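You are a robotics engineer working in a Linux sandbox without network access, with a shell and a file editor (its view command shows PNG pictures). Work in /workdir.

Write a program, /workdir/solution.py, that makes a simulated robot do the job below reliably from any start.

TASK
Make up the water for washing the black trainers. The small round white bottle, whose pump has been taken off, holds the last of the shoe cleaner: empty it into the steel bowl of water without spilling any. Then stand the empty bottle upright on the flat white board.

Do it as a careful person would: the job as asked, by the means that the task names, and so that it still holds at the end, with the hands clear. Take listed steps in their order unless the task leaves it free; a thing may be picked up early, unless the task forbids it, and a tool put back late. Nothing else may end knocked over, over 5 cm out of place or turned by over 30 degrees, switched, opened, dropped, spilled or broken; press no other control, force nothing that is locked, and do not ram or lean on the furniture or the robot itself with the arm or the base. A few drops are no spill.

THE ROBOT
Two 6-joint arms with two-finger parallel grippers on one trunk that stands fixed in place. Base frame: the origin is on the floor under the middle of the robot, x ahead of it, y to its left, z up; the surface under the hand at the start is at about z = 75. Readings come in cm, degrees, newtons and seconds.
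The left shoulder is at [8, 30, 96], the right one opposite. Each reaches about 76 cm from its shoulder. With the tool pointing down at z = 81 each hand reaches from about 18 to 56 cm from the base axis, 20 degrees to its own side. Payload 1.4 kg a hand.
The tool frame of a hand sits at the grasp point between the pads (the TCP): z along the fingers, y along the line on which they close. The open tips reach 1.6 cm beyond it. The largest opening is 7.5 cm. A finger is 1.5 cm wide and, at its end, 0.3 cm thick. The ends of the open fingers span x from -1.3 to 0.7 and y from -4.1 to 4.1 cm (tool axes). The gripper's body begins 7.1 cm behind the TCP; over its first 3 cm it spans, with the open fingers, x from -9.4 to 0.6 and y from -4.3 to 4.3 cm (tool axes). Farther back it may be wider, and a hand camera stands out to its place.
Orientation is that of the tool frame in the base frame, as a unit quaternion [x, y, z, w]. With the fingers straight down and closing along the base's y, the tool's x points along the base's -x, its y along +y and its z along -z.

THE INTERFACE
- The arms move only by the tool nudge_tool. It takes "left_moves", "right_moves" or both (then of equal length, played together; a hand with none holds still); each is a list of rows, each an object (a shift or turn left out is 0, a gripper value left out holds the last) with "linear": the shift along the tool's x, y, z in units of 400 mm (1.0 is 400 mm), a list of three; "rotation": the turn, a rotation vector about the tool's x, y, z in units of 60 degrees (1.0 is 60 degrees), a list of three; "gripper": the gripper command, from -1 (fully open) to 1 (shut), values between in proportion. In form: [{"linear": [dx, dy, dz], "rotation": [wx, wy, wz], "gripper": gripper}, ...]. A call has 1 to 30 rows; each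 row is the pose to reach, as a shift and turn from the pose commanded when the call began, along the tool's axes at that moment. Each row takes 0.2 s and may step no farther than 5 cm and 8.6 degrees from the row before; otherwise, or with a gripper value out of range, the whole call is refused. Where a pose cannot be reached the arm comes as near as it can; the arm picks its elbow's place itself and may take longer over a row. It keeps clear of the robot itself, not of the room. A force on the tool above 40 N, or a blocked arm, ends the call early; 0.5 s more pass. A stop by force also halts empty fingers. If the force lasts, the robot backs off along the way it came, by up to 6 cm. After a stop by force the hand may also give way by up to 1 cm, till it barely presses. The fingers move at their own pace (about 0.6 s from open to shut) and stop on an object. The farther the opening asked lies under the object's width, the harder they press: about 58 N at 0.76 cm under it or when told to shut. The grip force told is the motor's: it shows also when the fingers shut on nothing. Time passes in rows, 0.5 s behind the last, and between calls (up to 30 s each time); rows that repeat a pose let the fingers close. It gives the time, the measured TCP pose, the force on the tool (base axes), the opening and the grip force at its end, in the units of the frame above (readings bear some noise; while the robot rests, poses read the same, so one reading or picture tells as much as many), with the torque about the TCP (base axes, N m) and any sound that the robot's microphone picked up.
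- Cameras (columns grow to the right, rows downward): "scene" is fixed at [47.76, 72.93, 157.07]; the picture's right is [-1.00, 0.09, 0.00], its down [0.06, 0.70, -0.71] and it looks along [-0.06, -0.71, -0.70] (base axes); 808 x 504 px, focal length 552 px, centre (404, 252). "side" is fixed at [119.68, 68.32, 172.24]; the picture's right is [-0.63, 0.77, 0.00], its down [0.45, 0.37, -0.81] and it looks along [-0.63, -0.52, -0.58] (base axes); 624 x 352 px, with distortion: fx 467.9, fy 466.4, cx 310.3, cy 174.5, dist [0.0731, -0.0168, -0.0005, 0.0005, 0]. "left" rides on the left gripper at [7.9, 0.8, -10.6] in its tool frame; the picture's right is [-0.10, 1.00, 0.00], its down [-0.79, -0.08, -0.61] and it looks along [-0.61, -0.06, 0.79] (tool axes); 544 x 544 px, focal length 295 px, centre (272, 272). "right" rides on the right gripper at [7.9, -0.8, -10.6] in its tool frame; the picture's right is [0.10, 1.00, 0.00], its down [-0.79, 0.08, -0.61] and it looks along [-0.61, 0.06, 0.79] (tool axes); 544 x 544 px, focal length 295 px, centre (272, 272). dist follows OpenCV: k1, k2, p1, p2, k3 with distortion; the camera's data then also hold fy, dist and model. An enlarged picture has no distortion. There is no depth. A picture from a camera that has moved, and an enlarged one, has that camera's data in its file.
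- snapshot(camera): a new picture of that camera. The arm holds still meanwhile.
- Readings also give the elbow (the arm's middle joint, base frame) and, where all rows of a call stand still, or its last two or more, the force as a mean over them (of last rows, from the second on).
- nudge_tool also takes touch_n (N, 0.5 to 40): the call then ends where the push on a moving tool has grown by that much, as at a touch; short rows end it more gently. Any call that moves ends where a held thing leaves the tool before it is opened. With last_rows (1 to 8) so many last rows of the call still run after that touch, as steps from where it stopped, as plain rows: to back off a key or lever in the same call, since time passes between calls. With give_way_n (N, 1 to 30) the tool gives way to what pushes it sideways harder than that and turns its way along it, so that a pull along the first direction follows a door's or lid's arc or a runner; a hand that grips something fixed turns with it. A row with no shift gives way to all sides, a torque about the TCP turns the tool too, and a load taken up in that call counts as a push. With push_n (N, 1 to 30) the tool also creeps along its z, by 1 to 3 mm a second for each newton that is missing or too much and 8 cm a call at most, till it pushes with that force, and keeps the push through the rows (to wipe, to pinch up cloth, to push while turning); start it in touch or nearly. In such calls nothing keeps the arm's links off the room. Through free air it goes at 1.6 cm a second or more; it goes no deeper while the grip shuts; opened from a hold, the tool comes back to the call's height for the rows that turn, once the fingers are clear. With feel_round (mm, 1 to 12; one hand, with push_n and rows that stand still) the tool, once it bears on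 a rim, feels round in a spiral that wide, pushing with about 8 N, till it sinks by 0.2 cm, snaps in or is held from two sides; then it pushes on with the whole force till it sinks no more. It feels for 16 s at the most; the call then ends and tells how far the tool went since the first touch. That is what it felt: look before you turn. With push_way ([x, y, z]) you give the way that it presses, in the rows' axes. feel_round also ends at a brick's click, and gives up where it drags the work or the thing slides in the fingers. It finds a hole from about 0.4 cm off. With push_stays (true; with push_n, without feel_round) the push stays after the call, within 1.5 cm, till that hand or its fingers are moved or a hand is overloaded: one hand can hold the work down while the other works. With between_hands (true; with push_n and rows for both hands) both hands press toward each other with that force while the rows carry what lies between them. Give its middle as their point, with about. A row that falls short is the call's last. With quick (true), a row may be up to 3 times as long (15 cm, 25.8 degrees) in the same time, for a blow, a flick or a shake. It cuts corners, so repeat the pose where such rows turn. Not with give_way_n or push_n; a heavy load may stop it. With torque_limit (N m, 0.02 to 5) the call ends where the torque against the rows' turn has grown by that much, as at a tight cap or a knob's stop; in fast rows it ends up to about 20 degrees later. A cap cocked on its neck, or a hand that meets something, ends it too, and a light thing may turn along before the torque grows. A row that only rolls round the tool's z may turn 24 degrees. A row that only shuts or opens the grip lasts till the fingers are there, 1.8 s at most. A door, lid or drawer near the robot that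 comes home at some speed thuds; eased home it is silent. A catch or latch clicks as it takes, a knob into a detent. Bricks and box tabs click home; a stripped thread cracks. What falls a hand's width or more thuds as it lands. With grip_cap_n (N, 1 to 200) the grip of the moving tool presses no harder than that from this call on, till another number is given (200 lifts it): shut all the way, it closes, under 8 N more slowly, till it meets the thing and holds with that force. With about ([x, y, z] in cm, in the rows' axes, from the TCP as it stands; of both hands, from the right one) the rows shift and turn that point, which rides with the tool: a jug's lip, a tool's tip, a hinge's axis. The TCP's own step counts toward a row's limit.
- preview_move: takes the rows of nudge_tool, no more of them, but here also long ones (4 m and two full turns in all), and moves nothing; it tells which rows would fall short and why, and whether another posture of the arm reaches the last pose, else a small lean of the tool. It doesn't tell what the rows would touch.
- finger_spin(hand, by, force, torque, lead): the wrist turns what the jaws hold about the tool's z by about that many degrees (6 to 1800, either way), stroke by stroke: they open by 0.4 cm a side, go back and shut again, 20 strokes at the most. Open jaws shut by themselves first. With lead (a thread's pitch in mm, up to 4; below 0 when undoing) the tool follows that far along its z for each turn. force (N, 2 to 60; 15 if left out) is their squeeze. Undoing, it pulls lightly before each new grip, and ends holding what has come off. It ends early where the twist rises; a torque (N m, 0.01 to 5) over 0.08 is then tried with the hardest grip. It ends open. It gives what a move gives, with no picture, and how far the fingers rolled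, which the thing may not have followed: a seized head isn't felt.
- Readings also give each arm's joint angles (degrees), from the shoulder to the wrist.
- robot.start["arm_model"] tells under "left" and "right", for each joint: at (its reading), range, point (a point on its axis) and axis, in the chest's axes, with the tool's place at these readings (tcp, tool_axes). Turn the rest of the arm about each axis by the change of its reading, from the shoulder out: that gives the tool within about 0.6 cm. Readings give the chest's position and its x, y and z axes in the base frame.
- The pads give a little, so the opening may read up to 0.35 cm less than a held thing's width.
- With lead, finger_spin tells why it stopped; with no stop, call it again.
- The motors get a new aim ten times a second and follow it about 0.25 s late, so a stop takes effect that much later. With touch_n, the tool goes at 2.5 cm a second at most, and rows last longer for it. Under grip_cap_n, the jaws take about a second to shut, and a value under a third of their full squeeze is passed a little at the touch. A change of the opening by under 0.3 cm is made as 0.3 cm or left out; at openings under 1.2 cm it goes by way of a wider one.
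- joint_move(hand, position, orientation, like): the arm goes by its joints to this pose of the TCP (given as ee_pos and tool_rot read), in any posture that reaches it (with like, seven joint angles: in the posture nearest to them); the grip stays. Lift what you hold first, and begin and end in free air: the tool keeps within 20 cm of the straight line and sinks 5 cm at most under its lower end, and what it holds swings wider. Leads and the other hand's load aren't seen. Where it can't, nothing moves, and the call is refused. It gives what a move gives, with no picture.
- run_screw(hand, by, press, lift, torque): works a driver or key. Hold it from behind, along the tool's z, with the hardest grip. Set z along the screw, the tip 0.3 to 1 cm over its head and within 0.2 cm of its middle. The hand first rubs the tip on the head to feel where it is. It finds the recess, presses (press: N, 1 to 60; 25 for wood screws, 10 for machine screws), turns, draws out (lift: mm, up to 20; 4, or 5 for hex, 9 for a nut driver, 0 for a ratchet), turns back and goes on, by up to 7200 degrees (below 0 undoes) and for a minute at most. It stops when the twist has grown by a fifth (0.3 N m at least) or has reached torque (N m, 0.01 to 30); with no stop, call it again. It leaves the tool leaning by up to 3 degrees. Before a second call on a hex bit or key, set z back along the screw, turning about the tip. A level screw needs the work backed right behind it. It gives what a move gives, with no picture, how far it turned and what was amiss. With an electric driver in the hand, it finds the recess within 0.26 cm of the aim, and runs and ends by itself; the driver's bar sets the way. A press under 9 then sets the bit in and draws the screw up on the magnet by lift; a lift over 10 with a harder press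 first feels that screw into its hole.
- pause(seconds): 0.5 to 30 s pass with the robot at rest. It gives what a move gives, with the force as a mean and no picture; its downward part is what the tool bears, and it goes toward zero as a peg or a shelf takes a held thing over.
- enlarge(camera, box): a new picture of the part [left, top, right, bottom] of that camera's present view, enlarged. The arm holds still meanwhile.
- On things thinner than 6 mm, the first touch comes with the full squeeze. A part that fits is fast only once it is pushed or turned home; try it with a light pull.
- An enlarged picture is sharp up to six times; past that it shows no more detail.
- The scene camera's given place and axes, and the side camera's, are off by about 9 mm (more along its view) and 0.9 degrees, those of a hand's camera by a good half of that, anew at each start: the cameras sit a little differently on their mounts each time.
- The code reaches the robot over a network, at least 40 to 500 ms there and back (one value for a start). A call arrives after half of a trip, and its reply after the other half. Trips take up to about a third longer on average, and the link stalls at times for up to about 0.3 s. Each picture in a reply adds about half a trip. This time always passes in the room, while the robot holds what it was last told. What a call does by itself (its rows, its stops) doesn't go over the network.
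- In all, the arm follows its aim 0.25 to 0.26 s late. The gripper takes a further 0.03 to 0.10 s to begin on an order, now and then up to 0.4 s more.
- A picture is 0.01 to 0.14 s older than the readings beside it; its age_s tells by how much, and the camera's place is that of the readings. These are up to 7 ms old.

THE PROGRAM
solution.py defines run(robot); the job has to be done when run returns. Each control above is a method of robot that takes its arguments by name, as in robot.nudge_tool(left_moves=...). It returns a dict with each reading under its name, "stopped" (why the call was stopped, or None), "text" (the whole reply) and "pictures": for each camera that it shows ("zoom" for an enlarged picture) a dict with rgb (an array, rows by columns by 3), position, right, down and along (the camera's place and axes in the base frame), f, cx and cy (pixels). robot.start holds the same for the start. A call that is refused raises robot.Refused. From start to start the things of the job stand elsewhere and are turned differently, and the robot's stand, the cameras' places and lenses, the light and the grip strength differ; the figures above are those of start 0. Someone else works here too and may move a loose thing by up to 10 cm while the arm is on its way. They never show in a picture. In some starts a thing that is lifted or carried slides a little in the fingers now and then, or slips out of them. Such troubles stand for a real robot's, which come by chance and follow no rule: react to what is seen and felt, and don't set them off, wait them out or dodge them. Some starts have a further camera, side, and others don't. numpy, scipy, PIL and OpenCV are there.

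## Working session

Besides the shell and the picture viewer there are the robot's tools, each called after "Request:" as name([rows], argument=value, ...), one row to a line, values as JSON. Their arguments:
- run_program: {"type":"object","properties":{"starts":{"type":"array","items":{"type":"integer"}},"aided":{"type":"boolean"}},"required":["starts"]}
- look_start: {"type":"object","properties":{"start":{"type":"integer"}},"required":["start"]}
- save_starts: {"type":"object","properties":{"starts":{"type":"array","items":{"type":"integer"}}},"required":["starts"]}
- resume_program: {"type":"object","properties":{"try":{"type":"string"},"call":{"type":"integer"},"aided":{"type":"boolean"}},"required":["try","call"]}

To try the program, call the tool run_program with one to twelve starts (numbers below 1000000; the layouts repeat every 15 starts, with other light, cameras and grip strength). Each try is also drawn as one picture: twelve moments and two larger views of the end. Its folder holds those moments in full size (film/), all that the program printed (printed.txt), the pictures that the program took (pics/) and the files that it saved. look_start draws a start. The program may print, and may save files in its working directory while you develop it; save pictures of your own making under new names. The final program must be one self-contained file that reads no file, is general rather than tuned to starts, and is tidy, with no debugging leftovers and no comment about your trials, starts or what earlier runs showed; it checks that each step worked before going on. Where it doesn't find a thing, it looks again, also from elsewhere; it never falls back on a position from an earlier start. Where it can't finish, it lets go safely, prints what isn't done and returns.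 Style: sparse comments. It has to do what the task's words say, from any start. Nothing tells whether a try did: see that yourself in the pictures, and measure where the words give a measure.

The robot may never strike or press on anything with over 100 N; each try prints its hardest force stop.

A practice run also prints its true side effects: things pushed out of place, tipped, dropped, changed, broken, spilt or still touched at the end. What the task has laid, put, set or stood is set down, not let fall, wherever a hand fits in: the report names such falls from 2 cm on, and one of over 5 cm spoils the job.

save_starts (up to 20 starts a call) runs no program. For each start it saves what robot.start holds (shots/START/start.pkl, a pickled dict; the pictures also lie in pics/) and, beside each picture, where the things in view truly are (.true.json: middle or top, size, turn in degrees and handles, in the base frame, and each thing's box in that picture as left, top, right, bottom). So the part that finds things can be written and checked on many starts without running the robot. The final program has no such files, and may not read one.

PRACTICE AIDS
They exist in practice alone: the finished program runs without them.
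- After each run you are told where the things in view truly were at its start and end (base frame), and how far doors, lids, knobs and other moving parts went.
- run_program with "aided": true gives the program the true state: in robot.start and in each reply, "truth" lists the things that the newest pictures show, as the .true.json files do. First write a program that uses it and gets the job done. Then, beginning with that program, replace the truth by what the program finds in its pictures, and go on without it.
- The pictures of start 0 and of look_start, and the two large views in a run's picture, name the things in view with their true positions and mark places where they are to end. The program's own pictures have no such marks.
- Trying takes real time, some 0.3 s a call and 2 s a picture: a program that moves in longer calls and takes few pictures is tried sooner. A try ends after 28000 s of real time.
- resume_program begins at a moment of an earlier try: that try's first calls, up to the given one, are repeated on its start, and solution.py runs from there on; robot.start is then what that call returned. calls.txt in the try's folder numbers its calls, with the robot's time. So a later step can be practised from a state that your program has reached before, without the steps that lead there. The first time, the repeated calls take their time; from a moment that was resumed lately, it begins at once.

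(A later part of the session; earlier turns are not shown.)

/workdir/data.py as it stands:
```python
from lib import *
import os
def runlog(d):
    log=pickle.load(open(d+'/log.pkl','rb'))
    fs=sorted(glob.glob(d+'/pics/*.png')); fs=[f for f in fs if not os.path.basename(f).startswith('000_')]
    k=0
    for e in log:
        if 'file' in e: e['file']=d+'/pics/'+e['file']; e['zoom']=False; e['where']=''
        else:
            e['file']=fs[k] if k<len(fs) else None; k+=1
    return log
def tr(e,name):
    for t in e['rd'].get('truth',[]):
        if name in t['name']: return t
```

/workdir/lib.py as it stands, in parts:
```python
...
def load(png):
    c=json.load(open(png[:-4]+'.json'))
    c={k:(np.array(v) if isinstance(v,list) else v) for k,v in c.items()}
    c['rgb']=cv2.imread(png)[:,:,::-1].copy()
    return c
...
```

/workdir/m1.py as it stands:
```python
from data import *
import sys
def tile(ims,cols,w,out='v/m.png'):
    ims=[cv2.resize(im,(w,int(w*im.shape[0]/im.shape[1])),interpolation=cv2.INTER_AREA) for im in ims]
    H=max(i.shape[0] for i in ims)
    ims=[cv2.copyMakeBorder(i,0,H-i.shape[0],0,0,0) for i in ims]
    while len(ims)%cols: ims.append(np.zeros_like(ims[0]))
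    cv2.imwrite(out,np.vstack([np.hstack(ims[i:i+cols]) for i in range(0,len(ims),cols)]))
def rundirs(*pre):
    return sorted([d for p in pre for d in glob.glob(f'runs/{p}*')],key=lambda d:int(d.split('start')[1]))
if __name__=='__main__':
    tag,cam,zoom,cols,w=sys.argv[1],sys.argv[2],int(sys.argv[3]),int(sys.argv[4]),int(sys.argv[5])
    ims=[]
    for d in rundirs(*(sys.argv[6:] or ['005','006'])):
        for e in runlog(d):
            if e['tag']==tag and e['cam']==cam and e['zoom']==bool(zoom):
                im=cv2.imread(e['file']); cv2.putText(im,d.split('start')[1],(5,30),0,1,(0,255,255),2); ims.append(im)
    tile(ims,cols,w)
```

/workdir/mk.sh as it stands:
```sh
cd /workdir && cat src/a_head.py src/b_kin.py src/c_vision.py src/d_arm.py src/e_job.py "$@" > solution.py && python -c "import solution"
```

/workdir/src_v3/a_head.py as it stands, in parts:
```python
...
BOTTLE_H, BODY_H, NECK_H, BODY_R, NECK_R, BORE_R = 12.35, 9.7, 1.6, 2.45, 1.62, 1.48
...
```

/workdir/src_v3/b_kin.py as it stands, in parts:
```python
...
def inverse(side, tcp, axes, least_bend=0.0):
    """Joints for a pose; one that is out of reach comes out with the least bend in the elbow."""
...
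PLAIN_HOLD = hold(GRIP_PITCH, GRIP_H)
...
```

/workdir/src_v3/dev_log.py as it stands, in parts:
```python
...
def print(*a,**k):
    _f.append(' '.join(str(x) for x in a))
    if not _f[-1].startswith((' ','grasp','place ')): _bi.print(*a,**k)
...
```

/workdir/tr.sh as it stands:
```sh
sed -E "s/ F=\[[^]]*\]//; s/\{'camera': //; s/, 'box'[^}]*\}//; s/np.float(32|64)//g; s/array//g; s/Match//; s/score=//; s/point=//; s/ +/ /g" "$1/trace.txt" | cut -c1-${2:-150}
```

```bash
cd /workdir && for d in runs/015_* runs/014_*; do echo $d; grep -E '^  #.*pour' $d/trace.txt | sed -E "s/ F=\[[^]]*\]//; s/\{'camera': //; s/, 'box'[^}]*\}//; s/_fpour>//; s/ w=.* B=/ B=/; s/start //; s/\['stops.*//" | cut -c1-110 | head -12; done | head -220
```

```text
runs/015_start3000
  #27 t=54.1 r pour>travel n=19 p=[50.38, -3.51, 106.94] B=[50.0, -1.6, 107.1] tilt 50 
  #28 t=58.7 r pour>travel n=19 p=[65.57, 14.15, 95.23] B=[64.3, 15.7, 95.9] tilt 57 
  #29 pic 'scene' pour>fixed_views B=[64.3, 15.7, 95.9] tilt 57
  #30 pic 'right'} pour B=[64.3, 15.7, 95.8] tilt 57
  #35 t=79.9 r pour>travel n=30 p=[62.11, 6.16, 93.88] B=[61.4, 8.0, 94.3] tilt 54 
  #36 pic 'scene' pour>fixed_views B=[61.4, 8.0, 94.3] tilt 54
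  #37 pic 'right'} pour B=[61.4, 8.0, 94.3] tilt 54
  #38 t=83.6 r pour>travel n=6 p=[64.3, 0.03, 93.97] B=[63.8, 1.8, 94.4] tilt 55 
  #39 pic 'scene' pour>fixed_views B=[63.8, 1.8, 94.2] tilt 55
  #40 pic 'right'} pour B=[63.8, 1.8, 94.2] tilt 55
  #41 t=91.2 r pour>tip n=26 p=[66.76, -0.81, 92.88] B=[66.5, 0.8, 94.4] tilt 96 
  #42 t=97.0 r pour>tip n=25 p=[65.32, -3.52, 103.47] B=[63.5, -3.0, 106.6] tilt 149 
runs/015_start3003
  #25 t=47.1 r pour>travel n=19 p=[57.27, -7.58, 112.27] B=[58.0, -6.8, 110.5] tilt 52 
  #26 t=50.9 r pour>travel n=19 p=[74.34, -0.11, 97.24] B=[74.4, 0.7, 94.8] tilt 55 
  #27 pic 'scene' pour>fixed_views B=[74.6, 0.8, 95.1] tilt 55
  #28 pic 'right'} pour B=[74.7, 0.8, 94.7] tilt 55
  #29 t=53.6 r pour>travel n=3 p=[71.97, -1.46, 96.91] B=[72.9, -0.3, 94.4] tilt 55 
  #30 pic 'scene' pour>fixed_views B=[72.8, -0.3, 94.2] tilt 54
  #31 pic 'right'} pour B=[72.8, -0.3, 94.2] tilt 54
  #32 t=60.5 r pour>tip n=25 p=[71.84, -1.09, 93.96] B=[73.4, 0.2, 92.4] tilt 93 
  #33 t=66.0 r pour>tip n=24 p=[70.75, -3.08, 103.44] B=[72.9, -1.9, 103.4] tilt 146 
  #34 t=70.7 r pour>tip>wait n=0 p=[70.76, -3.08, 103.47] B=[72.9, -1.9, 103.4] tilt 146 
  #35 t=76.2 r pour>tip n=24 p=[70.37, -1.6, 98.79] B=[71.6, -0.7, 96.4] tilt 56 
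runs/015_start3005
  #24 t=50.1 r pour>travel n=21 p=[62.04, -13.91, 118.36] B=[62.2, -12.8, 118.3] tilt 57 
  #25 t=55.0 r pour>travel n=21 p=[74.98, -0.28, 94.88] B=[75.0, 0.9, 94.5] tilt 55 
  #26 pic 'scene' pour>fixed_views B=[75.1, 1.0, 94.5] tilt 55
  #27 pic 'right'} pour B=[75.1, 1.0, 94.5] tilt 55
  #28 t=58.2 r pour>travel n=5 p=[70.53, 1.89, 92.68] B=[70.3, 3.0, 92.1] tilt 52 
  #29 pic 'scene' pour>fixed_views B=[70.3, 3.0, 92.1] tilt 52
  #30 pic 'right'} pour B=[70.3, 3.0, 92.1] tilt 52
  #31 t=65.3 r pour>tip n=25 p=[71.18, 3.09, 94.79] B=[71.2, 4.5, 95.3] tilt 95 
  #32 t=71.2 r pour>tip n=25 p=[71.15, -0.01, 101.45] B=[70.9, 0.8, 102.6] tilt 141 
  #33 t=75.9 r pour>tip>wait n=0 p=[71.12, 0.02, 101.4] B=[70.9, 0.8, 102.5] tilt 141 
  #34 t=81.4 r pour>tip n=24 p=[69.15, 2.11, 97.95] B=[69.0, 3.3, 97.5] tilt 56 
runs/015_start3007
  #24 t=47.3 r pour>travel n=19 p=[57.19, -6.26, 111.6] B=[57.9, -5.6, 109.3] tilt 51 
  #25 t=51.7 r pour>travel n=18 p=[71.15, 6.65, 93.76] B=[70.7, 6.9, 90.7] tilt 55 
  #26 pic 'scene' pour>fixed_views B=[70.7, 6.9, 90.7] tilt 55
  #27 pic 'right'} pour B=[70.7, 6.9, 90.6] tilt 55
  #28 t=55.0 r pour>travel n=6 p=[71.02, 1.71, 95.19] B=[72.2, 2.9, 95.6] tilt 58 
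  #29 pic 'scene' pour>fixed_views B=[72.0, 2.8, 94.7] tilt 57
  #30 pic 'right'} pour B=[71.9, 2.8, 94.3] tilt 57
  #31 t=61.9 r pour>tip n=25 p=[72.23, 1.52, 93.86] B=[73.4, 2.7, 92.1] tilt 95 
  #32 t=67.3 r pour>tip n=24 p=[71.78, -0.96, 102.38] B=[73.6, -0.1, 101.8] tilt 141 
  #33 t=72.0 r pour>tip>wait n=0 p=[71.8, -1.0, 102.35] B=[73.7, -0.1, 101.7] tilt 141 
  #34 t=77.5 r pour>tip n=24 p=[70.41, 0.93, 97.44] B=[71.1, 1.5, 94.5] tilt 57 
runs/015_start3008
  #23 t=53.2 r pour>travel n=17 p=[61.98, -10.79, 112.48] B=[62.7, -9.5, 110.9] tilt 50 
  #24 t=57.1 r pour>travel n=17 p=[74.65, -1.46, 97.36] B=[75.5, 0.5, 95.5] tilt 57 
  #25 pic 'scene' pour>fixed_views B=[75.5, 0.5, 95.5] tilt 57
  #26 pic 'right'} pour B=[75.5, 0.5, 95.5] tilt 57
  #27 t=64.7 r pour>tip n=25 p=[77.17, -1.03, 94.5] B=[78.3, 1.1, 94.4] tilt 100 
  #28 t=70.5 r pour>tip n=24 p=[76.53, -3.54, 102.37] B=[77.8, -2.3, 103.7] tilt 139 
  #29 t=75.3 r pour>tip>wait n=0 p=[76.54, -3.57, 102.35] B=[77.8, -2.4, 103.7] tilt 139 
  #30 t=81.0 r pour>tip n=24 p=[74.91, -1.92, 98.7] B=[76.1, -0.4, 96.9] tilt 59 
runs/015_start3010
  #25 t=53.8 r pour>travel n=23 p=[62.59, -8.2, 95.93] B=[63.1, -7.3, 94.3] tilt 52 
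  #26 pic 'scene' pour>fixed_views B=[63.1, -7.3, 94.3] tilt 52
  #27 pic 'right'} pour B=[63.1, -7.3, 94.3] tilt 52
  #28 t=58.6 r pour>travel n=9 p=[69.5, 0.83, 95.21] B=[70.2, 1.8, 93.3] tilt 53 
  #29 pic 'scene' pour>fixed_views B=[70.2, 1.8, 93.3] tilt 53
  #30 pic 'right'} pour B=[70.2, 1.8, 93.3] tilt 53
  #31 t=66.4 r pour>tip n=25 p=[71.25, 1.75, 93.01] B=[72.4, 3.0, 92.0] tilt 94 
  #32 t=72.1 r pour>tip n=24 p=[70.58, -1.19, 101.64] B=[72.1, -0.5, 101.7] tilt 139 
  #33 t=77.0 r pour>tip>wait n=0 p=[70.6, -1.38, 101.62] B=[72.1, -0.5, 101.6] tilt 139 
  #34 t=82.7 r pour>tip n=24 p=[68.99, 0.87, 97.81] B=[69.6, 2.0, 95.9] tilt 54 
runs/015_start3013
  #32 t=59.8 r pour>travel n=21 p=[63.54, -14.5, 119.05] B=[63.0, -13.6, 120.3] tilt 65 
  #33 t=64.8 r pour>travel n=20 p=[75.52, -1.46, 92.03] B=[74.6, -0.5, 103.4] tilt 69 
  #34 pic 'scene' pour>fixed_views B=[74.1, -0.7, 105.4] tilt 71
  #35 pic 'right'} pour B=[73.7, -0.9, 104.1] tilt 70
  #36 t=69.1 r pour>travel n=5 p=[69.51, 1.21, 98.45] B=[61.9, -1.4, 92.3] tilt 58 
  #40 t=84.0 r pour>travel n=17 p=[61.72, -13.11, 109.8] B=[62.5, -11.3, 109.6] tilt 55 
  #41 t=88.0 r pour>travel n=16 p=[70.41, 1.19, 95.81] B=[70.1, 3.6, 96.0] tilt 60 
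  #42 pic 'scene' pour>fixed_views B=[70.1, 3.6, 95.9] tilt 60
  #43 pic 'right'} pour B=[70.1, 3.6, 95.9] tilt 60
  #44 t=95.9 r pour>tip n=26 p=[70.37, -1.13, 92.79] B=[71.1, 1.7, 95.0] tilt 92 
  #45 t=101.8 r pour>tip n=25 p=[69.46, -3.2, 102.73] B=[67.8, -2.3, 108.2] tilt 143 
  #46 t=106.7 r pour>tip>wait n=0 p=[69.47, -3.22, 102.74] B=[67.8, -2.3, 108.2] tilt 143 
runs/015_start3024
  #23 t=53.4 r pour>travel n=30 p=[70.6, 8.56, 96.46] B=[70.4, 9.4, 95.3] tilt 59 
  #24 pic 'scene' pour>fixed_views B=[70.4, 9.4, 95.3] tilt 59
  #25 pic 'right'} pour B=[70.4, 9.4, 95.3] tilt 59
  #26 t=56.6 r pour>travel n=2 p=[71.0, 7.07, 94.16] B=[70.7, 8.1, 93.0] tilt 55 
  #27 pic 'scene' pour>fixed_views B=[70.7, 8.1, 93.0] tilt 55
  #28 pic 'right'} pour B=[70.7, 8.1, 93.0] tilt 55
  #29 t=64.2 r pour>tip n=25 p=[72.63, 6.37, 92.8] B=[72.6, 7.6, 92.6] tilt 98 
  #30 t=69.9 r pour>tip n=24 p=[72.62, 4.19, 101.67] B=[72.5, 5.0, 102.4] tilt 143 
  #31 t=74.8 r pour>tip>wait n=0 p=[72.62, 4.18, 101.67] B=[72.5, 4.9, 102.4] tilt 143 
  #32 t=80.5 r pour>tip n=24 p=[70.92, 5.81, 98.38] B=[70.7, 6.8, 97.3] tilt 58 
runs/014_start3000
  #28 t=55.4 r pour>travel n=19 p=[50.51, -3.82, 107.17] B=[50.1, -1.8, 107.3] tilt 50 
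  #29 t=60.0 r pour>travel n=19 p=[65.62, 14.14, 95.59] B=[64.3, 15.8, 96.3] tilt 57 
  #30 pic 'scene' pour>fixed_views B=[64.2, 15.8, 96.2] tilt 57
  #31 pic 'right'} pour B=[64.2, 15.7, 96.2] tilt 57
  #32 t=63.6 r pour>travel n=6 p=[63.61, 8.4, 92.1] B=[62.6, 10.2, 92.2] tilt 53 
  #33 pic 'scene' pour>fixed_views B=[62.6, 10.2, 92.2] tilt 53
  #34 pic 'right'} pour B=[62.6, 10.2, 92.3] tilt 53
  #35 t=67.5 r pour>travel n=7 p=[64.44, 0.34, 95.24] B=[63.8, 2.3, 95.7] tilt 55 
  #36 pic 'scene' pour>fixed_views B=[63.8, 2.3, 95.7] tilt 55
  #37 pic 'right'} pour B=[63.8, 2.3, 95.7] tilt 55
  #38 t=75.0 r pour>tip n=26 p=[66.51, -1.0, 93.48] B=[66.3, 0.7, 95.0] tilt 94 
  #39 t=80.8 r pour>tip n=25 p=[65.71, -3.19, 102.45] B=[64.1, -2.6, 105.6] tilt 144 
runs/014_start3001
  #29 t=62.3 r pour>travel n=25 p=[58.48, -12.8, 122.9] B=[58.6, -11.2, 123.1] tilt 63 
  #30 t=67.8 r pour>travel n=25 p=[70.32, 8.09, 95.61] B=[69.9, 9.3, 95.0] tilt 55 
  #31 pic 'scene' pour>fixed_views B=[69.9, 9.3, 95.0] tilt 55
  #32 pic 'right'} pour B=[69.9, 9.3, 95.0] tilt 55
  #33 t=70.7 r pour>travel n=7 p=[68.88, 1.24, 92.2] B=[67.9, 2.7, 90.1] tilt 52 
  #34 pic 'scene' pour>fixed_views B=[68.0, 2.7, 90.3] tilt 52
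  #35 pic 'right'} pour B=[68.1, 2.7, 90.6] tilt 52
  #36 t=77.1 r pour>tip n=25 p=[72.11, 1.09, 95.42] B=[72.2, 2.9, 96.4] tilt 99 
  #37 t=82.5 r pour>tip n=24 p=[70.73, -1.28, 103.19] B=[70.0, -0.5, 105.6] tilt 148 
  #38 t=87.1 r pour>tip>wait n=0 p=[70.76, -1.34, 103.16] B=[70.0, -0.6, 105.6] tilt 148 
  #39 t=92.5 r pour>tip n=24 p=[69.87, 0.48, 97.11] B=[69.7, 2.0, 96.7] tilt 58 
runs/014_start3002
  #21 t=51.6 r pour>travel n=30 p=[63.46, 0.07, 95.2] B=[63.7, 1.3, 93.8] tilt 51 
  #22 pic 'scene' pour>fixed_views B=[63.7, 1.3, 93.9] tilt 51
  #23 pic 'right'} pour B=[63.7, 1.3, 93.9] tilt 51
  #24 t=55.5 r pour>travel n=6 p=[69.18, 2.28, 95.15] B=[69.3, 3.9, 93.7] tilt 53 
  #25 pic 'scene' pour>fixed_views B=[69.3, 3.9, 93.6] tilt 53
  #26 pic 'right'} pour B=[69.3, 3.9, 93.6] tilt 53
  #27 t=63.2 r pour>tip n=25 p=[72.18, 1.96, 92.74] B=[72.9, 3.6, 92.3] tilt 95 
  #28 t=68.8 r pour>tip n=24 p=[71.4, -0.83, 102.51] B=[72.2, 0.3, 103.2] tilt 142 
  #29 t=73.7 r pour>tip>wait n=0 p=[71.41, -0.85, 102.48] B=[72.2, 0.2, 103.2] tilt 142 
  #30 t=79.5 r pour>tip n=24 p=[69.93, 1.23, 97.79] B=[70.3, 2.8, 96.3] tilt 55 
runs/014_start3004
  #23 t=43.0 r pour>travel n=26 p=[63.91, -9.69, 95.49] B=[65.0, -10.8, 93.4] tilt 50 
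  #24 pic 'scene' pour>fixed_views B=[65.1, -10.8, 93.6] tilt 51
  #25 pic 'right'} pour B=[65.1, -10.8, 93.6] tilt 51
  #26 t=46.2 r pour>travel n=7 p=[68.46, -3.24, 94.94] B=[69.9, -4.5, 92.6] tilt 52 
  #27 pic 'scene' pour>fixed_views B=[69.9, -4.4, 92.6] tilt 52
  #28 pic 'right'} pour B=[69.9, -4.4, 92.6] tilt 52
  #29 t=52.9 r pour>tip n=25 p=[71.08, -0.01, 92.94] B=[73.1, -0.7, 91.4] tilt 91 
  #30 t=58.3 r pour>tip n=24 p=[68.6, 0.76, 102.11] B=[70.9, 0.8, 101.6] tilt 138 
  #31 t=63.0 r pour>tip>wait n=0 p=[68.59, 0.77, 102.06] B=[70.9, 0.8, 101.6] tilt 138 
  #32 t=68.4 r pour>tip n=24 p=[68.91, -1.52, 97.1] B=[70.4, -2.3, 94.6] tilt 54 
runs/014_start3006
  #30 t=56.4 r pour>travel n=25 p=[70.17, -11.05, 95.84] B=[70.1, -9.4, 95.5] tilt 54 
  #31 pic 'scene' pour>fixed_views B=[70.1, -9.4, 95.5] tilt 54
  #32 pic 'right'} pour B=[70.1, -9.4, 95.4] tilt 54
  #33 t=59.1 r pour>travel n=6 p=[71.13, -5.76, 94.67] B=[71.1, -4.4, 94.3] tilt 54 
  #34 pic 'scene' pour>fixed_views B=[71.1, -4.4, 94.3] tilt 54
  #35 pic 'right'} pour B=[71.1, -4.4, 94.3] tilt 54
  #36 t=65.5 r pour>tip n=25 p=[73.33, -4.04, 92.7] B=[73.6, -2.6, 93.3] tilt 96 
  #37 t=70.8 r pour>tip n=24 p=[72.23, -7.02, 102.49] B=[72.0, -6.2, 104.0] tilt 144 
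  #38 t=75.4 r pour>tip>wait n=0 p=[72.23, -7.04, 102.44] B=[72.0, -6.3, 104.0] tilt 144 
  #39 t=80.7 r pour>tip n=24 p=[70.94, -4.96, 96.96] B=[70.9, -3.6, 96.5] tilt 56 
runs/014_start3008
runs/014_start3009
  #26 t=51.9 r pour>travel n=28 p=[64.68, 12.69, 96.45] B=[64.5, 13.4, 95.3] tilt 55 
  #27 pic 'scene' pour>fixed_views B=[64.5, 13.4, 95.3] tilt 55
  #28 pic 'right'} pour B=[64.5, 13.4, 95.3] tilt 55
  #29 t=55.3 r pour>travel n=5 p=[69.22, 7.82, 94.5] B=[68.9, 8.9, 93.4] tilt 55 
  #30 pic 'scene' pour>fixed_views B=[68.9, 8.9, 93.4] tilt 55
  #31 pic 'right'} pour B=[68.9, 8.9, 93.4] tilt 55
  #32 t=62.2 r pour>tip n=24 p=[71.59, 6.63, 92.36] B=[71.6, 7.9, 92.1] tilt 94 
  #33 t=67.7 r pour>tip n=24 p=[72.64, 3.83, 99.01] B=[72.8, 4.7, 99.6] tilt 133 
  #34 t=72.3 r pour>tip>wait n=0 p=[72.61, 3.86, 99.06] B=[72.8, 4.7, 99.6] tilt 133 
  #35 t=77.9 r pour>tip n=24 p=[69.95, 5.7, 99.06] B=[69.7, 6.8, 97.9] tilt 58 
runs/014_start3011
  #27 t=65.1 r pour>travel n=24 p=[68.7, -1.92, 96.02] B=[69.4, -0.9, 93.2] tilt 51 
  #28 pic 'scene' pour>fixed_views B=[69.4, -0.9, 93.2] tilt 51
  #29 pic 'right'} pour B=[69.4, -0.9, 93.2] tilt 51
  #30 t=68.8 r pour>travel n=7 p=[75.12, -5.44, 95.12] B=[76.0, -4.1, 92.2] tilt 53 
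  #31 pic 'scene' pour>fixed_views B=[76.0, -4.1, 92.2] tilt 53
  #32 pic 'right'} pour B=[76.0, -4.1, 92.2] tilt 53
  #33 t=75.7 r pour>tip n=24 p=[77.03, -6.33, 92.8] B=[78.6, -4.7, 91.2] tilt 91 
  #34 t=81.2 r pour>tip n=24 p=[75.64, -8.19, 102.8] B=[77.8, -7.0, 102.9] tilt 141 
  #35 t=85.9 r pour>tip>wait n=0 p=[75.66, -8.23, 102.82] B=[77.8, -7.0, 102.9] tilt 141 
  #36 t=91.3 r pour>tip n=23 p=[75.44, -6.8, 98.1] B=[76.6, -5.5, 95.1] tilt 56 
runs/014_start3012
  #20 t=47.1 r pour>travel n=19 p=[53.18, -5.46, 106.66] B=[53.6, -3.8, 105.7] tilt 48 
  #21 t=51.8 r pour>travel n=19 p=[74.72, 1.52, 94.86] B=[75.0, 3.5, 93.9] tilt 55 
  #22 pic 'scene' pour>fixed_views B=[75.0, 3.5, 94.0] tilt 55
  #23 pic 'right'} pour B=[75.0, 3.5, 94.0] tilt 55
  #24 t=55.3 r pour>travel n=5 p=[70.82, 1.76, 93.77] B=[71.2, 3.4, 92.6] tilt 52 
  #25 pic 'scene' pour>fixed_views B=[71.2, 3.4, 92.5] tilt 52
  #26 pic 'right'} pour B=[71.2, 3.4, 92.5] tilt 52
  #27 t=62.8 r pour>tip n=25 p=[70.68, 2.42, 94.43] B=[71.5, 4.3, 94.6] tilt 93 
  #28 t=68.7 r pour>tip n=25 p=[70.57, -0.26, 102.01] B=[71.2, 0.9, 103.4] tilt 141 
  #29 t=73.5 r pour>tip>wait n=0 p=[70.57, -0.28, 101.97] B=[71.3, 0.8, 103.4] tilt 141 
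  #30 t=79.2 r pour>tip n=24 p=[69.19, 1.52, 97.83] B=[69.6, 3.3, 96.8] tilt 55 
runs/014_start3014
  #30 t=72.4 r pour>pass_on>travel n=11 p=[39.79, 2.1, 91.82] B=[39.2, 2.2, 89.8] tilt 4 
  #31 pic 'right'} pour>pass_on B=[39.2, 2.3, 89.8] tilt 4
  #32 t=76.2 r pour>pass_on>set_down>line n=10 p=[39.87, 2.2, 84.75] B=[39.4, 2.1, 82.8] tilt 3 
  #33 t=77.4 r pour>pass_on>set_down>touch_down n=2 p=[39.9, 2.29, 84.48] B=[39.5, 2.2, 82.5] tilt 4 
  #34 t=78.6 r pour>pass_on>set_down>touch_down n=2 p=[39.9, 2.31, 83.95] B=[39.5, 2.2, 82.0] tilt 4 
  #35 t=80.0 r pour>pass_on>set_down>touch_down n=2 p=[39.89, 2.28, 83.46] B=[39.5, 2.2, 81.5] tilt 4 
  #36 t=81.2 r pour>pass_on>set_down>touch_down n=2 p=[39.87, 2.24, 83.17] B=[39.4, 2.1, 81.3] tilt 4 
  #37 t=82.5 r pour>pass_on>set_down>touch_down n=2 p=[39.89, 2.26, 83.15] B=[39.4, 2.1, 81.3] tilt 4 
  #38 t=83.8 r pour>pass_on>set_down>touch_down n=2 p=[40.0, 2.22, 83.14] B=[39.5, 2.1, 81.3] tilt 4 
  #39 t=85.2 r pour>pass_on>set_down>release n=2 p=[39.94, 2.12, 82.28] B=[39.9, 2.3, 81.2] tilt 0 
  #40 t=88.5 r pour>pass_on>set_down>withdraw>line n=12 p=[39.99, 1.94, 91.77] B=[39.9, 2.3, 81.2] tilt 0 
  #67 t=160.1 l pour>travel n=25 p=[70.89, -3.39, 96.14] B=[71.2, -4.8, 93.7] tilt 55 
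```

```bash
cd /workdir && cat > solution.py <<'E'
def run(robot):
    for k in range(24):
        r=robot.pause(seconds=0.5)
        b=[t for t in r.get('truth',[]) if 'bottle' in t['name']]
        print(r['t'],r['right_ee_pos'],r['right_joint angles'],r['right_wrist_force'],b[0]['centre'] if b else '', r['stopped'])
E
```

```text
(no output)
```

Request:
resume_program(try="015_start3013", call=33, aided=true)

```text
start 3013: the program ran to its end; ended at 98 s after 24 calls; force stops 0; side effects: foam bottle tipped; foam bottle is still touched; picture: runs/016_start3013/film.png
truly, at the start (base frame, cm): foam cleaner bottle middle [47.7, -28.2, 81.2], turned -157.0 degrees; steel bowl middle [68.7, -4.4, 79.8], turned 90.0 degrees; white shelf board middle [38.1, 9.7, 76.1], turned -78.0 degrees; pump collar middle [48.1, -38.0, 78.4], turned 142.0 degrees; foam cleaner pump middle [56.2, -36.8, 76.3], slid to -0.0 (shut 0.0, open 1.3); stiff nylon shoe brush middle [67.5, -30.8, 76.8], turned 99.0 degrees; horsehair shoe brush middle [67.1, -37.6, 77.2], turned 99.0 degrees; narrow detail brush middle [68.2, -22.7, 75.5], turned 107.0 degrees; red sole brush middle [67.6, 10.9, 77.0], turned 78.0 degrees; laptop lid middle [72.8, 36.8, 86.6], turned to 111.0 degrees (shut 0.0, open 111.0); tongue of the black left trainer middle [69.8, -48.1, 83.8], turned to -0.0 degrees (shut 0.0, open 50.0); black left trainer middle [69.6, -47.9, 81.1], turned 98.0 degrees; long-handled scouring brush middle [83.2, 13.8, 76.7], turned 83.0 degrees
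truly, at the end (base frame, cm): foam cleaner bottle middle [71.5, -1.7, 95.2], turned -83.0 degrees; steel bowl middle [68.7, -4.4, 79.8], turned 90.0 degrees; white shelf board middle [38.1, 9.7, 76.1], turned -78.0 degrees; red sole brush middle [67.6, 10.9, 77.0], turned 78.0 degrees; tongue of the black right trainer middle [92.8, -6.9, 83.8], turned to -0.0 degrees (shut 0.0, open 50.0); long-handled scouring brush middle [83.2, 13.8, 76.7], turned 83.0 degrees; black shoelace middle [94.2, -7.3, 80.9]; narrow detail brush middle [68.2, -22.7, 75.5], turned 107.0 degrees; black right trainer middle [92.6, -7.0, 81.1], turned 68.0 degrees; laptop ctrl key middle [86.0, 19.6, 76.5], slid to -0.0 (shut 0.0, open 0.2); stiff nylon shoe brush middle [67.5, -30.8, 76.8], turned 99.0 degrees; laptop shift key middle [84.4, 21.2, 76.5], slid to -0.0 (shut 0.0, open 0.2); laptop fn key middle [86.5, 21.6, 76.5], slid to -0.0 (shut 0.0, open 0.2); laptop z key middle [85.2, 24.2, 76.5], slid to -0.0 (shut 0.0, open 0.2); laptop menu key middle [87.0, 23.5, 76.5], slid to -0.0 (shut 0.0, open 0.2); laptop x key middle [85.7, 26.0, 76.5], slid to -0.0 (shut 0.0, open 0.2)
truly, parts that move: foam cleaner pump slides from 0 (shut) to 13 (open) mm: -0 at the start, -0 to -0 on the way, -0 at the end; laptop lid turns from 0 (shut) to 111 (open) degrees: 111 at the start, 111 to 111 on the way, 111 at the end; tongue of the black left trainer turns from 0 (shut) to 50 (open) degrees: -0 at the start, -0 to -0 on the way, -0 at the end; tongue of the black right trainer turns from 0 (shut) to 50 (open) degrees: -0 at the start, -0 to -0 on the way, -0 at the end; laptop ctrl key slides from 0 (shut) to 2 (open) mm: -0 at the start, -0 to -0 on the way, -0 at the end; laptop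 shift key slides from 0 (shut) to 2 (open) mm: -0 at the start, -0 to -0 on the way, -0 at the end; laptop fn key slides from 0 (shut) to 2 (open) mm: -0 at the start, -0 to -0 on the way, -0 at the end; laptop z key slides from 0 (shut) to 2 (open) mm: -0 at the start, -0 to -0 on the way, -0 at the end
 [4.6, 1.5, -3.2] [71.7, -1.8, 95.1] None
69.0 [75.67, -1.35, 93.17] [24.6, 80.1, 0.0, 17.5, 20.4, 86.0, -111.4] [5.2, 1.5, -3.2] [71.3, -2.0, 94.1] None
70.3 [75.67, -1.34, 93.18] [24.6, 80.1, 0.0, 17.6, 20.4, 86.0, -111.4] [4.1, 2.3, -3.6] [71.3, -1.9, 94.1] None
71.7 [75.66, -1.33, 93.18] [24.6, 80.1, 0.0, 17.6, 20.4, 86.0, -111.4] [4.8, 2.5, -3.0] [71.3, -1.9, 94.1] None
73.0 [75.66, -1.33, 93.19] [24.6, 80.1, 0.0, 17.6, 20.4, 86.0, -111.4] [3.9, 1.1, -2.5] [71.3, -1.9, 94.1] None
74.4 [75.66, -1.32, 93.19] [24.6, 80.1, 0.0, 17.6, 20.4, 86.0, -111.4] [4.1, 2.0, -2.5] [71.3, -1.9, 94.1] None
75.8 [75.65, -1.31, 93.2] [24.6, 80.1, 0.0, 17.6, 20.4, 86.0, -111.4] [3.9, 1.2, -1.6] [71.3, -1.9, 94.1] None
77.2 [75.65, -1.31, 93.21] [24.6, 80.0, 0.0, 17.7, 20.4, 86.0, -111.4] [3.8, 1.3, -2.4] [71.3, -1.9, 94.1] None
78.6 [75.65, -1.3, 93.21] [24.6, 80.0, 0.0, 17.7, 20.4, 86.0, -111.4] [4.0, 1.7, -2.2] [71.2, -1.9, 94.1] None
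80.0 [75.62, -1.29, 93.23] [24.6, 80.0, 0.0, 17.7, 20.4, 86.0, -111.4] [3.3, 1.6, -3.0] [71.2, -1.9, 94.1] None
81.4 [75.62, -1.29, 93.24] [24.6, 80.0, 0.0, 17.7, 20.4, 86.0, -111.4] [4.0, 1.8, -2.7] [71.2, -1.9, 94.1] None
82.8 [75.62, -1.28, 93.24] [24.6, 80.0, 0.0, 17.7, 20.4, 86.0, -111.4] [2.8, 1.5, -2.9] [71.2, -1.9, 94.1] None
84.2 [75.62, -1.28, 93.25] [24.6, 80.0, 0.0, 17.8, 20.4, 86.0, -111.4] [3.7, 1.7, -2.4] [71.2, -1.9, 94.1] None
85.6 [75.84, -1.18, 96.06] [24.6, 78.0, 0.0, 18.1, 19.0, 86.0, -111.4] [-5.7, -3.3, -0.2] [71.6, -1.7, 95.3] None
87.0 [75.7, -1.26, 94.34] [24.6, 79.4, 0.0, 17.2, 20.5, 86.0, -111.4] [2.8, 2.3, -1.0] [71.6, -1.7, 95.3] None
88.3 [75.7, -1.26, 94.34] [24.6, 79.4, 0.0, 17.3, 20.5, 86.0, -111.4] [2.4, 1.6, -1.9] [71.6, -1.7, 95.3] None
89.7 [75.7, -1.26, 94.33] [24.6, 79.4, 0.0, 17.3, 20.5, 86.0, -111.4] [2.6, 1.2, -1.7] [71.6, -1.7, 95.3] None
91.0 [75.7, -1.25, 94.32] [24.6, 79.4, 0.0, 17.3, 20.5, 86.0, -111.4] [2.2, 1.9, -1.7] [71.6, -1.7, 95.2] None
92.4 [75.69, -1.25, 94.32] [24.6, 79.4, 0.0, 17.3, 20.5, 86.0, -111.4] [2.7, 1.1, -1.7] [71.6, -1.7, 95.2] None
93.8 [75.69, -1.25, 94.31] [24.6, 79.4, 0.0, 17.3, 20.5, 86.0, -111.4] [3.1, 0.6, -1.2] [71.5, -1.7, 95.2] None
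95.1 [75.69, -1.25, 94.31] [24.6, 79.4, 0.0, 17.4, 20.5, 86.0, -111.4] [3.9, 1.7, -1.7] [71.5, -1.7, 95.2] None
96.5 [75.68, -1.24, 94.3] [24.6, 79.3, 0.0, 17.4, 20.5, 86.0, -111.4] [2.3, 1.3, -1.1] [71.5, -1.7, 95.2] None
97.9 [75.68, -1.24, 94.3] [24.6, 79.3, 0.0, 17.4, 20.5, 86.0, -111.4] [2.5, 0.2, -1.4] [71.5, -1.7, 95.2] None
```

```bash
cd /workdir && head -4 runs/016_start3013/printed.txt; ls runs/016_start3013 runs/016_start3013/film runs/015_start3013/film; ls runs/015_start3013/pics | head -60; cat v1.py
```

```text
66.2 [75.73, -1.36, 93.53] [24.6, 80.2, 0.0, 17.1, 20.4, 86.0, -111.4] [4.5, 1.2, -2.9] [73.4, -1.0, 102.0] None
67.6 [75.73, -1.35, 93.56] [24.6, 80.2, 0.0, 17.0, 20.4, 86.0, -111.4] [4.6, 1.5, -3.2] [71.7, -1.8, 95.1] None
69.0 [75.67, -1.35, 93.17] [24.6, 80.1, 0.0, 17.5, 20.4, 86.0, -111.4] [5.2, 1.5, -3.2] [71.3, -2.0, 94.1] None
70.3 [75.67, -1.34, 93.18] [24.6, 80.1, 0.0, 17.6, 20.4, 86.0, -111.4] [4.1, 2.3, -3.6] [71.3, -1.9, 94.1] None
runs/015_start3013/film:
00_0s.png
01_19s.png
02_30s.png
03_42s.png
04_54s.png
05_65s.png
06_73s.png
07_96s.png
08_112s.png
09_129s.png
10_147s.png
11_161s.png

runs/016_start3013:
calls.txt
film
film.png
printed.txt
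solution.py

runs/016_start3013/film:
00_0s.png
01_8s.png
02_25s.png
03_30s.png
04_42s.png
05_48s.png
06_60s.png
07_66s.png
08_77s.png
09_83s.png
10_94s.png
11_98s.png
000_left.json
000_left.png
000_right.json
000_right.png
000_scene.json
000_scene.png
000_side.json
000_side.png
006_zoom.json
006_zoom.png
010_right.json
010_right.png
014_right.json
014_right.png
018_right.json
018_right.png
022_right.json
022_right.png
025_right.json
025_right.png
030_right.json
030_right.png
032_right.json
032_right.png
039_right.json
039_right.png
043_zoom.json
043_zoom.png
045_right.json
045_right.png
050_zoom.json
050_zoom.png
054_zoom.json
054_zoom.png
055_right.json
055_right.png
064_right.json
064_right.png
065_zoom.json
065_zoom.png
068_right.json
068_right.png
069_zoom.json
069_zoom.png
090_zoom.json
090_zoom.png
from bench import *
import sys
d=sys.argv[1]; ns=[int(x) for x in sys.argv[2].split(',')]
ims=[]
for e in runlog(d):
    if e['n'] in ns and e['n']:
        im=cv2.imread(e['file']); cv2.putText(im,f"#{e['n']}",(5,25),0,.8,(0,255,255),2); ims.append(im)
tile(ims,int(sys.argv[3]),int(sys.argv[4]))
```

```bash
cd /workdir && python - <<'E'
import cv2,numpy as np
a=[cv2.imread(f) for f in ['runs/016_start3013/film/06_60s.png','runs/016_start3013/film/07_66s.png','runs/016_start3013/film/08_77s.png','runs/015_start3013/film/05_65s.png']]
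a=[cv2.resize(x,(640,400)) for x in a]
b=[cv2.resize(cv2.imread('runs/015_start3013/pics/'+f),(640,400)) for f in ('043_zoom.png','054_zoom.png')]
cv2.imwrite('v/m.png',np.vstack([np.hstack(a[:2]),np.hstack(a[2:]),np.hstack(b)]))
E
```

```text
(no output)
```

View /workdir/v/m.png

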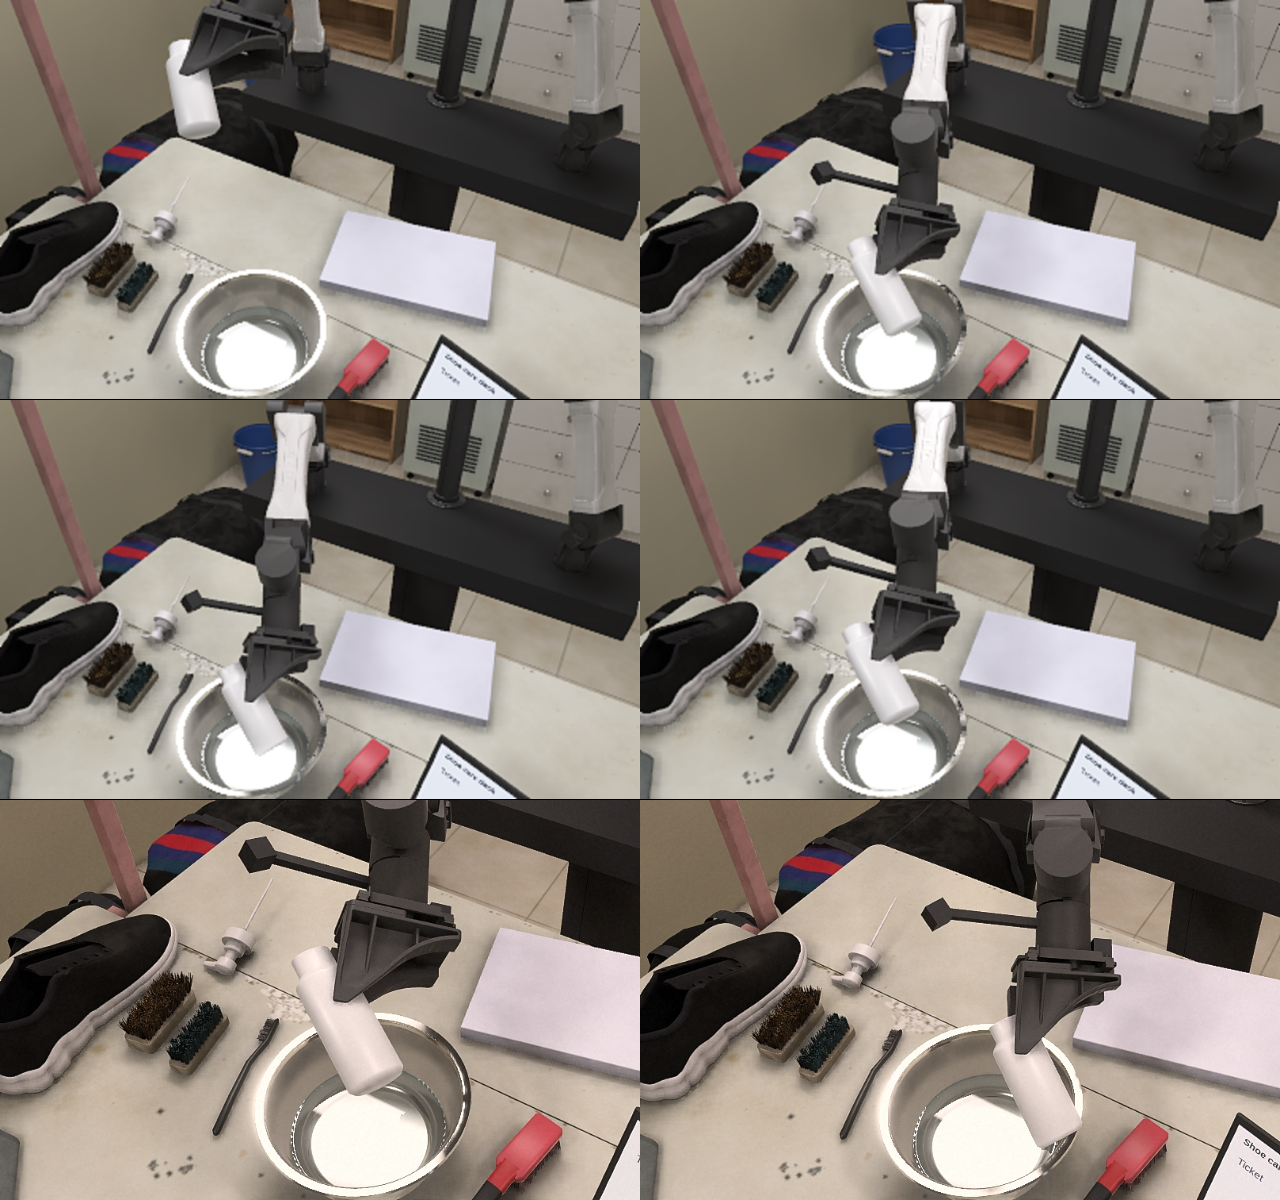

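```bash
cd /workdir && sh mk.sh src/dev_log.py && cat > b_elbow.py <<'E'
import pickle,glob,numpy as np
from solution import *
rows=[]
for d in sorted(glob.glob('runs/*_start*')):
    try: log=pickle.load(open(d+'/log.pkl','rb'))
    except Exception: continue
    last=None
    for e in log:
        rd=e['rd']
        b=[t for t in rd.get('truth',[]) if 'bottle' in t['name']]
        if not b or e['cam'] not in('left','right'): continue
        s=e['cam']
        if not 2.5<rd[s+'_width']<5.2: continue
        tcp=np.array(rd[s+'_ee_pos']); ax=Rotation.from_quat(rd[s+'_tool_rot']).as_matrix()
        c=tcp+ax@(PLAIN_HOLD[0]-BOTTLE_H/2*PLAIN_HOLD[1])
        err=np.array(b[0]['centre'])-c
        rows.append((inverse(s,tcp,ax)[2],*err,np.linalg.norm(err),d,e['n']))
a=np.array([r[:5] for r in rows]); print(len(a))
for lo,hi in [(0,15),(15,20),(20,25),(25,30),(30,35),(35,45),(45,60),(60,160)]:
    m=(a[:,0]>=lo)&(a[:,0]<hi)
    if m.any(): print(lo,hi,m.sum(),'mean',a[m,1:4].mean(0).round(1),'sd',a[m,1:4].std(0).round(1),'max',a[m,4].max().round(1))
for r in sorted(rows,key=lambda r:-r[4])[:12]: print(np.round(r[:5],1),r[5:])
E
python b_elbow.py
```

```text
332
0 15 18 mean [-0.6 -0.3  0.2] sd [0.6 0.5 3.2] max 13.2
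15 20 12 mean [-0.4  0.1 -0.3] sd [0.8 0.9 0.8] max 2.6
20 25 24 mean [-0.3 -0.  -0.7] sd [0.8 1.  0.8] max 3.2
25 30 31 mean [-0.2 -0.1 -0.3] sd [0.4 0.5 0.7] max 2.1
30 35 36 mean [-0.2  0.  -0.4] sd [0.6 0.5 1.1] max 3.4
35 45 62 mean [-0.3  0.2 -0.1] sd [0.6 0.6 0.9] max 2.9
45 60 61 mean [-0.1  0.1 -0.1] sd [0.6 0.6 0.6] max 3.4
60 160 88 mean [-0.1 -0.3  0.4] sd [0.5 0.8 1.2] max 3.1
[ 0.  -2.2 -0.7 13.  13.2] ('runs/015_start3013', 35)
[55.2 -2.4 -0.1  2.5  3.4] ('runs/006_start13', 27)
[31.  -2.2 -0.6  2.6  3.4] ('runs/010_start43', 29)
[21.  -1.7  2.2 -1.6  3.2] ('runs/008_start30', 64)
[21.9 -1.8  2.2 -1.5  3.2] ('runs/008_start30', 53)
[92.  -0.6 -1.5  2.7  3.1] ('runs/008_start33', 160)
[91.4 -0.7 -1.6  2.6  3.1] ('runs/008_start33', 202)
[91.6 -0.7 -1.6  2.5  3. ] ('runs/008_start33', 118)
[92.6 -0.6 -1.6  2.5  3. ] ('runs/008_start33', 76)
[79.4 -0.4 -1.6  2.5  3. ] ('runs/008_start33', 154)
[82.3 -0.6 -1.7  2.4  3. ] ('runs/008_start33', 238)
[92.1 -0.7 -1.5  2.5  3. ] ('runs/008_start33', 288)
```

```bash
cd /workdir && cat > b_elbow2.py <<'E'
import pickle,glob,numpy as np
from solution import *
rows=[]
for d in sorted(glob.glob('runs/*_start*')):
    try: log=pickle.load(open(d+'/log.pkl','rb'))
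    except Exception: continue
    for e in log:
        rd=e['rd']; s=e['cam']
        if s not in('left','right'): continue
        tcp=np.array(rd[s+'_ee_pos']); ax=Rotation.from_quat(rd[s+'_tool_rot']).as_matrix()
        q=inverse(s,tcp,ax); r=rd[s+'_joint angles'][3]
        rows.append((q[2],r,51.6*(np.cos(np.radians(q[2]/2))-np.cos(np.radians(r/2))),d,e['n'],e.get('where','')))
a=np.array([r[:3] for r in rows]); print(len(a))
for lo,hi in [(0,15),(15,20),(20,25),(25,30),(30,35),(35,45),(45,60),(60,160)]:
    m=(a[:,1]>=lo)&(a[:,1]<hi)
    if m.any(): print(lo,hi,m.sum(),a[m,2].mean().round(2),a[m,2].std().round(2),a[m,2].min().round(2),a[m,2].max().round(2))
for r in sorted(rows,key=lambda r:r[0])[:25]: print(np.round(r[:3],1),r[3:])
E
python b_elbow2.py
```

```text
1467
0 15 1 0.42 0.0 0.42 0.42
15 20 33 0.59 0.09 0.43 0.78
20 25 19 0.84 0.11 0.71 1.03
25 30 23 1.15 0.07 0.94 1.29
30 35 27 1.41 0.08 1.24 1.56
35 45 101 1.82 0.16 1.48 2.11
45 60 242 2.35 0.21 2.0 2.79
60 160 1021 3.92 0.69 2.71 5.79
[ 0.  15.8  0.5] ('runs/006_start0', 44, 'snap')
[ 0.  19.9  0.8] ('runs/006_start8', 26, 'snap')
[ 0.  15.7  0.5] ('runs/009_start46', 149, 'lying_hand')
[ 0.  15.8  0.5] ('runs/012_start1032', 184, 'pick_up>sight_bottle')
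[ 0.  16.3  0.5] ('runs/014_start3012', 23, '_fpour>pour')
[ 0.  14.6  0.4] ('runs/015_start3003', 28, '_fpour>pour')
[ 0.  15.2  0.5] ('runs/015_start3005', 27, '_fpour>pour')
[ 0.  15.8  0.5] ('runs/015_start3008', 26, '_fpour>pour')
[ 0.  17.   0.6] ('runs/015_start3013', 35, '_fpour>pour')
[ 2.1 19.8  0.8] ('runs/015_start3007', 27, '_fpour>pour')
[ 2.9 17.4  0.6] ('runs/012_start1020', 9, 'pick_up>sight_bottle')
[ 2.9 18.2  0.6] ('runs/006_start0', 35, 'snap')
[ 3.3 18.3  0.6] ('runs/012_start1032', 249, 'pick_up>sight_bottle')
[ 3.3 16.5  0.5] ('runs/012_start1062', 10, 'pick_up>sight_bottle')
[ 3.3 19.7  0.7] ('runs/013_start2003', 28, 'pour')
[ 3.4 16.5  0.5] ('runs/012_start1050', 9, 'pick_up>sight_bottle')
[ 3.8 18.1  0.6] ('runs/012_start1032', 44, 'pick_up>sight_bottle')
[ 4.3 18.4  0.6] ('runs/009_start50', 115, 'lying_hand')
[ 4.4 17.2  0.5] ('runs/006_start11', 43, 'snap')
[ 4.4 18.3  0.6] ('runs/009_start50', 117, 'lying_hand')
[ 4.5 18.2  0.6] ('runs/012_start1032', 114, 'pick_up>sight_bottle')
[ 4.6 21.3  0.8] ('runs/014_start3001', 32, '_fpour>pour')
[ 4.6 17.3  0.5] ('runs/009_start50', 53, 'pick_up>sight_bottle')
[ 4.9 19.4  0.7] ('runs/012_start1032', 27, 'pick_up>sight_bottle')
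[ 5.  17.7  0.6] ('runs/012_start1032', 217, 'pick_up>sight_bottle')
```

```bash
cd /workdir && cat lay.py | head -40; sed -n 1,40p bench.py
```

```text
from bench import *
ax=bottle_axis(54.); held=(4.55*ax,ax)
for i in range(15):
    T={k.split()[-1]:v for k,v in truth(i).items()}
    if i==0:
        for k,v in truth(i).items(): print(k,v)
    b=np.array(T['bottle']['centre']); w=np.array(T['bowl']['centre']); d=np.array(T['board']['centre']); yaw=T['board']['yaw'] if 'yaw' in T['board'] else T['board']['turn']
    s=f"{i:2} bottle {b[:2]} bowl {w[:2]} board {d[:2]} {yaw} "
    for side in('right','left'):
        room=upright_poses(side,held,at_height(b,75)[None],10,w)[3].max()
        local=np.mgrid[-11:11.1:1.375,-5.5:5.6:1.1].reshape(2,-1).T
        feet=at_height(d,77.2)+local@heading(np.array([yaw,yaw+90.]))
        r=upright_poses(side,held,feet,8,w)[3].max(1); m=(BOARD_HALF-np.abs(local)).min(1)
        s+=f"| {side[0]} grasp {room:.1f} pour {[plan_pour(side,k,held,w)[1] for k in(1,-1)]} margin {m[r>1].max() if (r>1).any() else 0:.1f} "
    print(s.replace('np.',''))
from data import *
from m1 import tile, rundirs
import time
def code(*parts):
    g={}
    exec(compile(''.join(open(f'/workdir/src/{p}.py').read() for p in parts),'sol','exec'),g); return g
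G=code('a_head','b_kin','c_vision'); globals().update({k:v for k,v in G.items() if not k.startswith('__')})
np.set_printoptions(suppress=True,precision=2,linewidth=200)
def pose(rd,side): return np.array(rd[side+'_ee_pos']),Rotation.from_quat(rd[side+'_tool_rot']).as_matrix()
def balls(rd):
    c=[];r=[]
    for side in('left','right'):
        t,a=pose(rd,side); b=forward(side,inverse(side,t,a))[2]; c.append(b); r.append(BALL_RADII+0.5)
        if rd[side+'_width']<5:
            u=bottle_axis(54.); c.append(bottle_balls(t,a,(u*4.55,u))); r.append(np.full(4,2.5))
    return np.vstack(c),np.concatenate(r)
def cases(tags,cams=None,runs=('005','006')):
    for d in rundirs(*runs):
        log=runlog(d); T={}
        for e in log:
            for t in e['rd'].get('truth',[]): T[t['name'].split()[-1]]=t
            cam=e['cam']+('Z' if e['zoom'] else '')
            if e['tag'] in tags and (cams is None or cam in cams):
                e['T']=dict(T); e['name']=f"{d.split('start')[1]:>2} {e['tag']} {cam}"; e['pic']=load(e['file']); e['dir']=d
                yield e
def shots(ids,cams=('scene','side')):
    for i in ids:
        s=start(i); T={k.split()[-1]:v for k,v in truth(i).items()}
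        for c in cams:
            if c in s['pictures']: yield dict(name=f'{i:>2} shot {c}',pic=s['pictures'][c],rd=s,T=T,cam=c)
```

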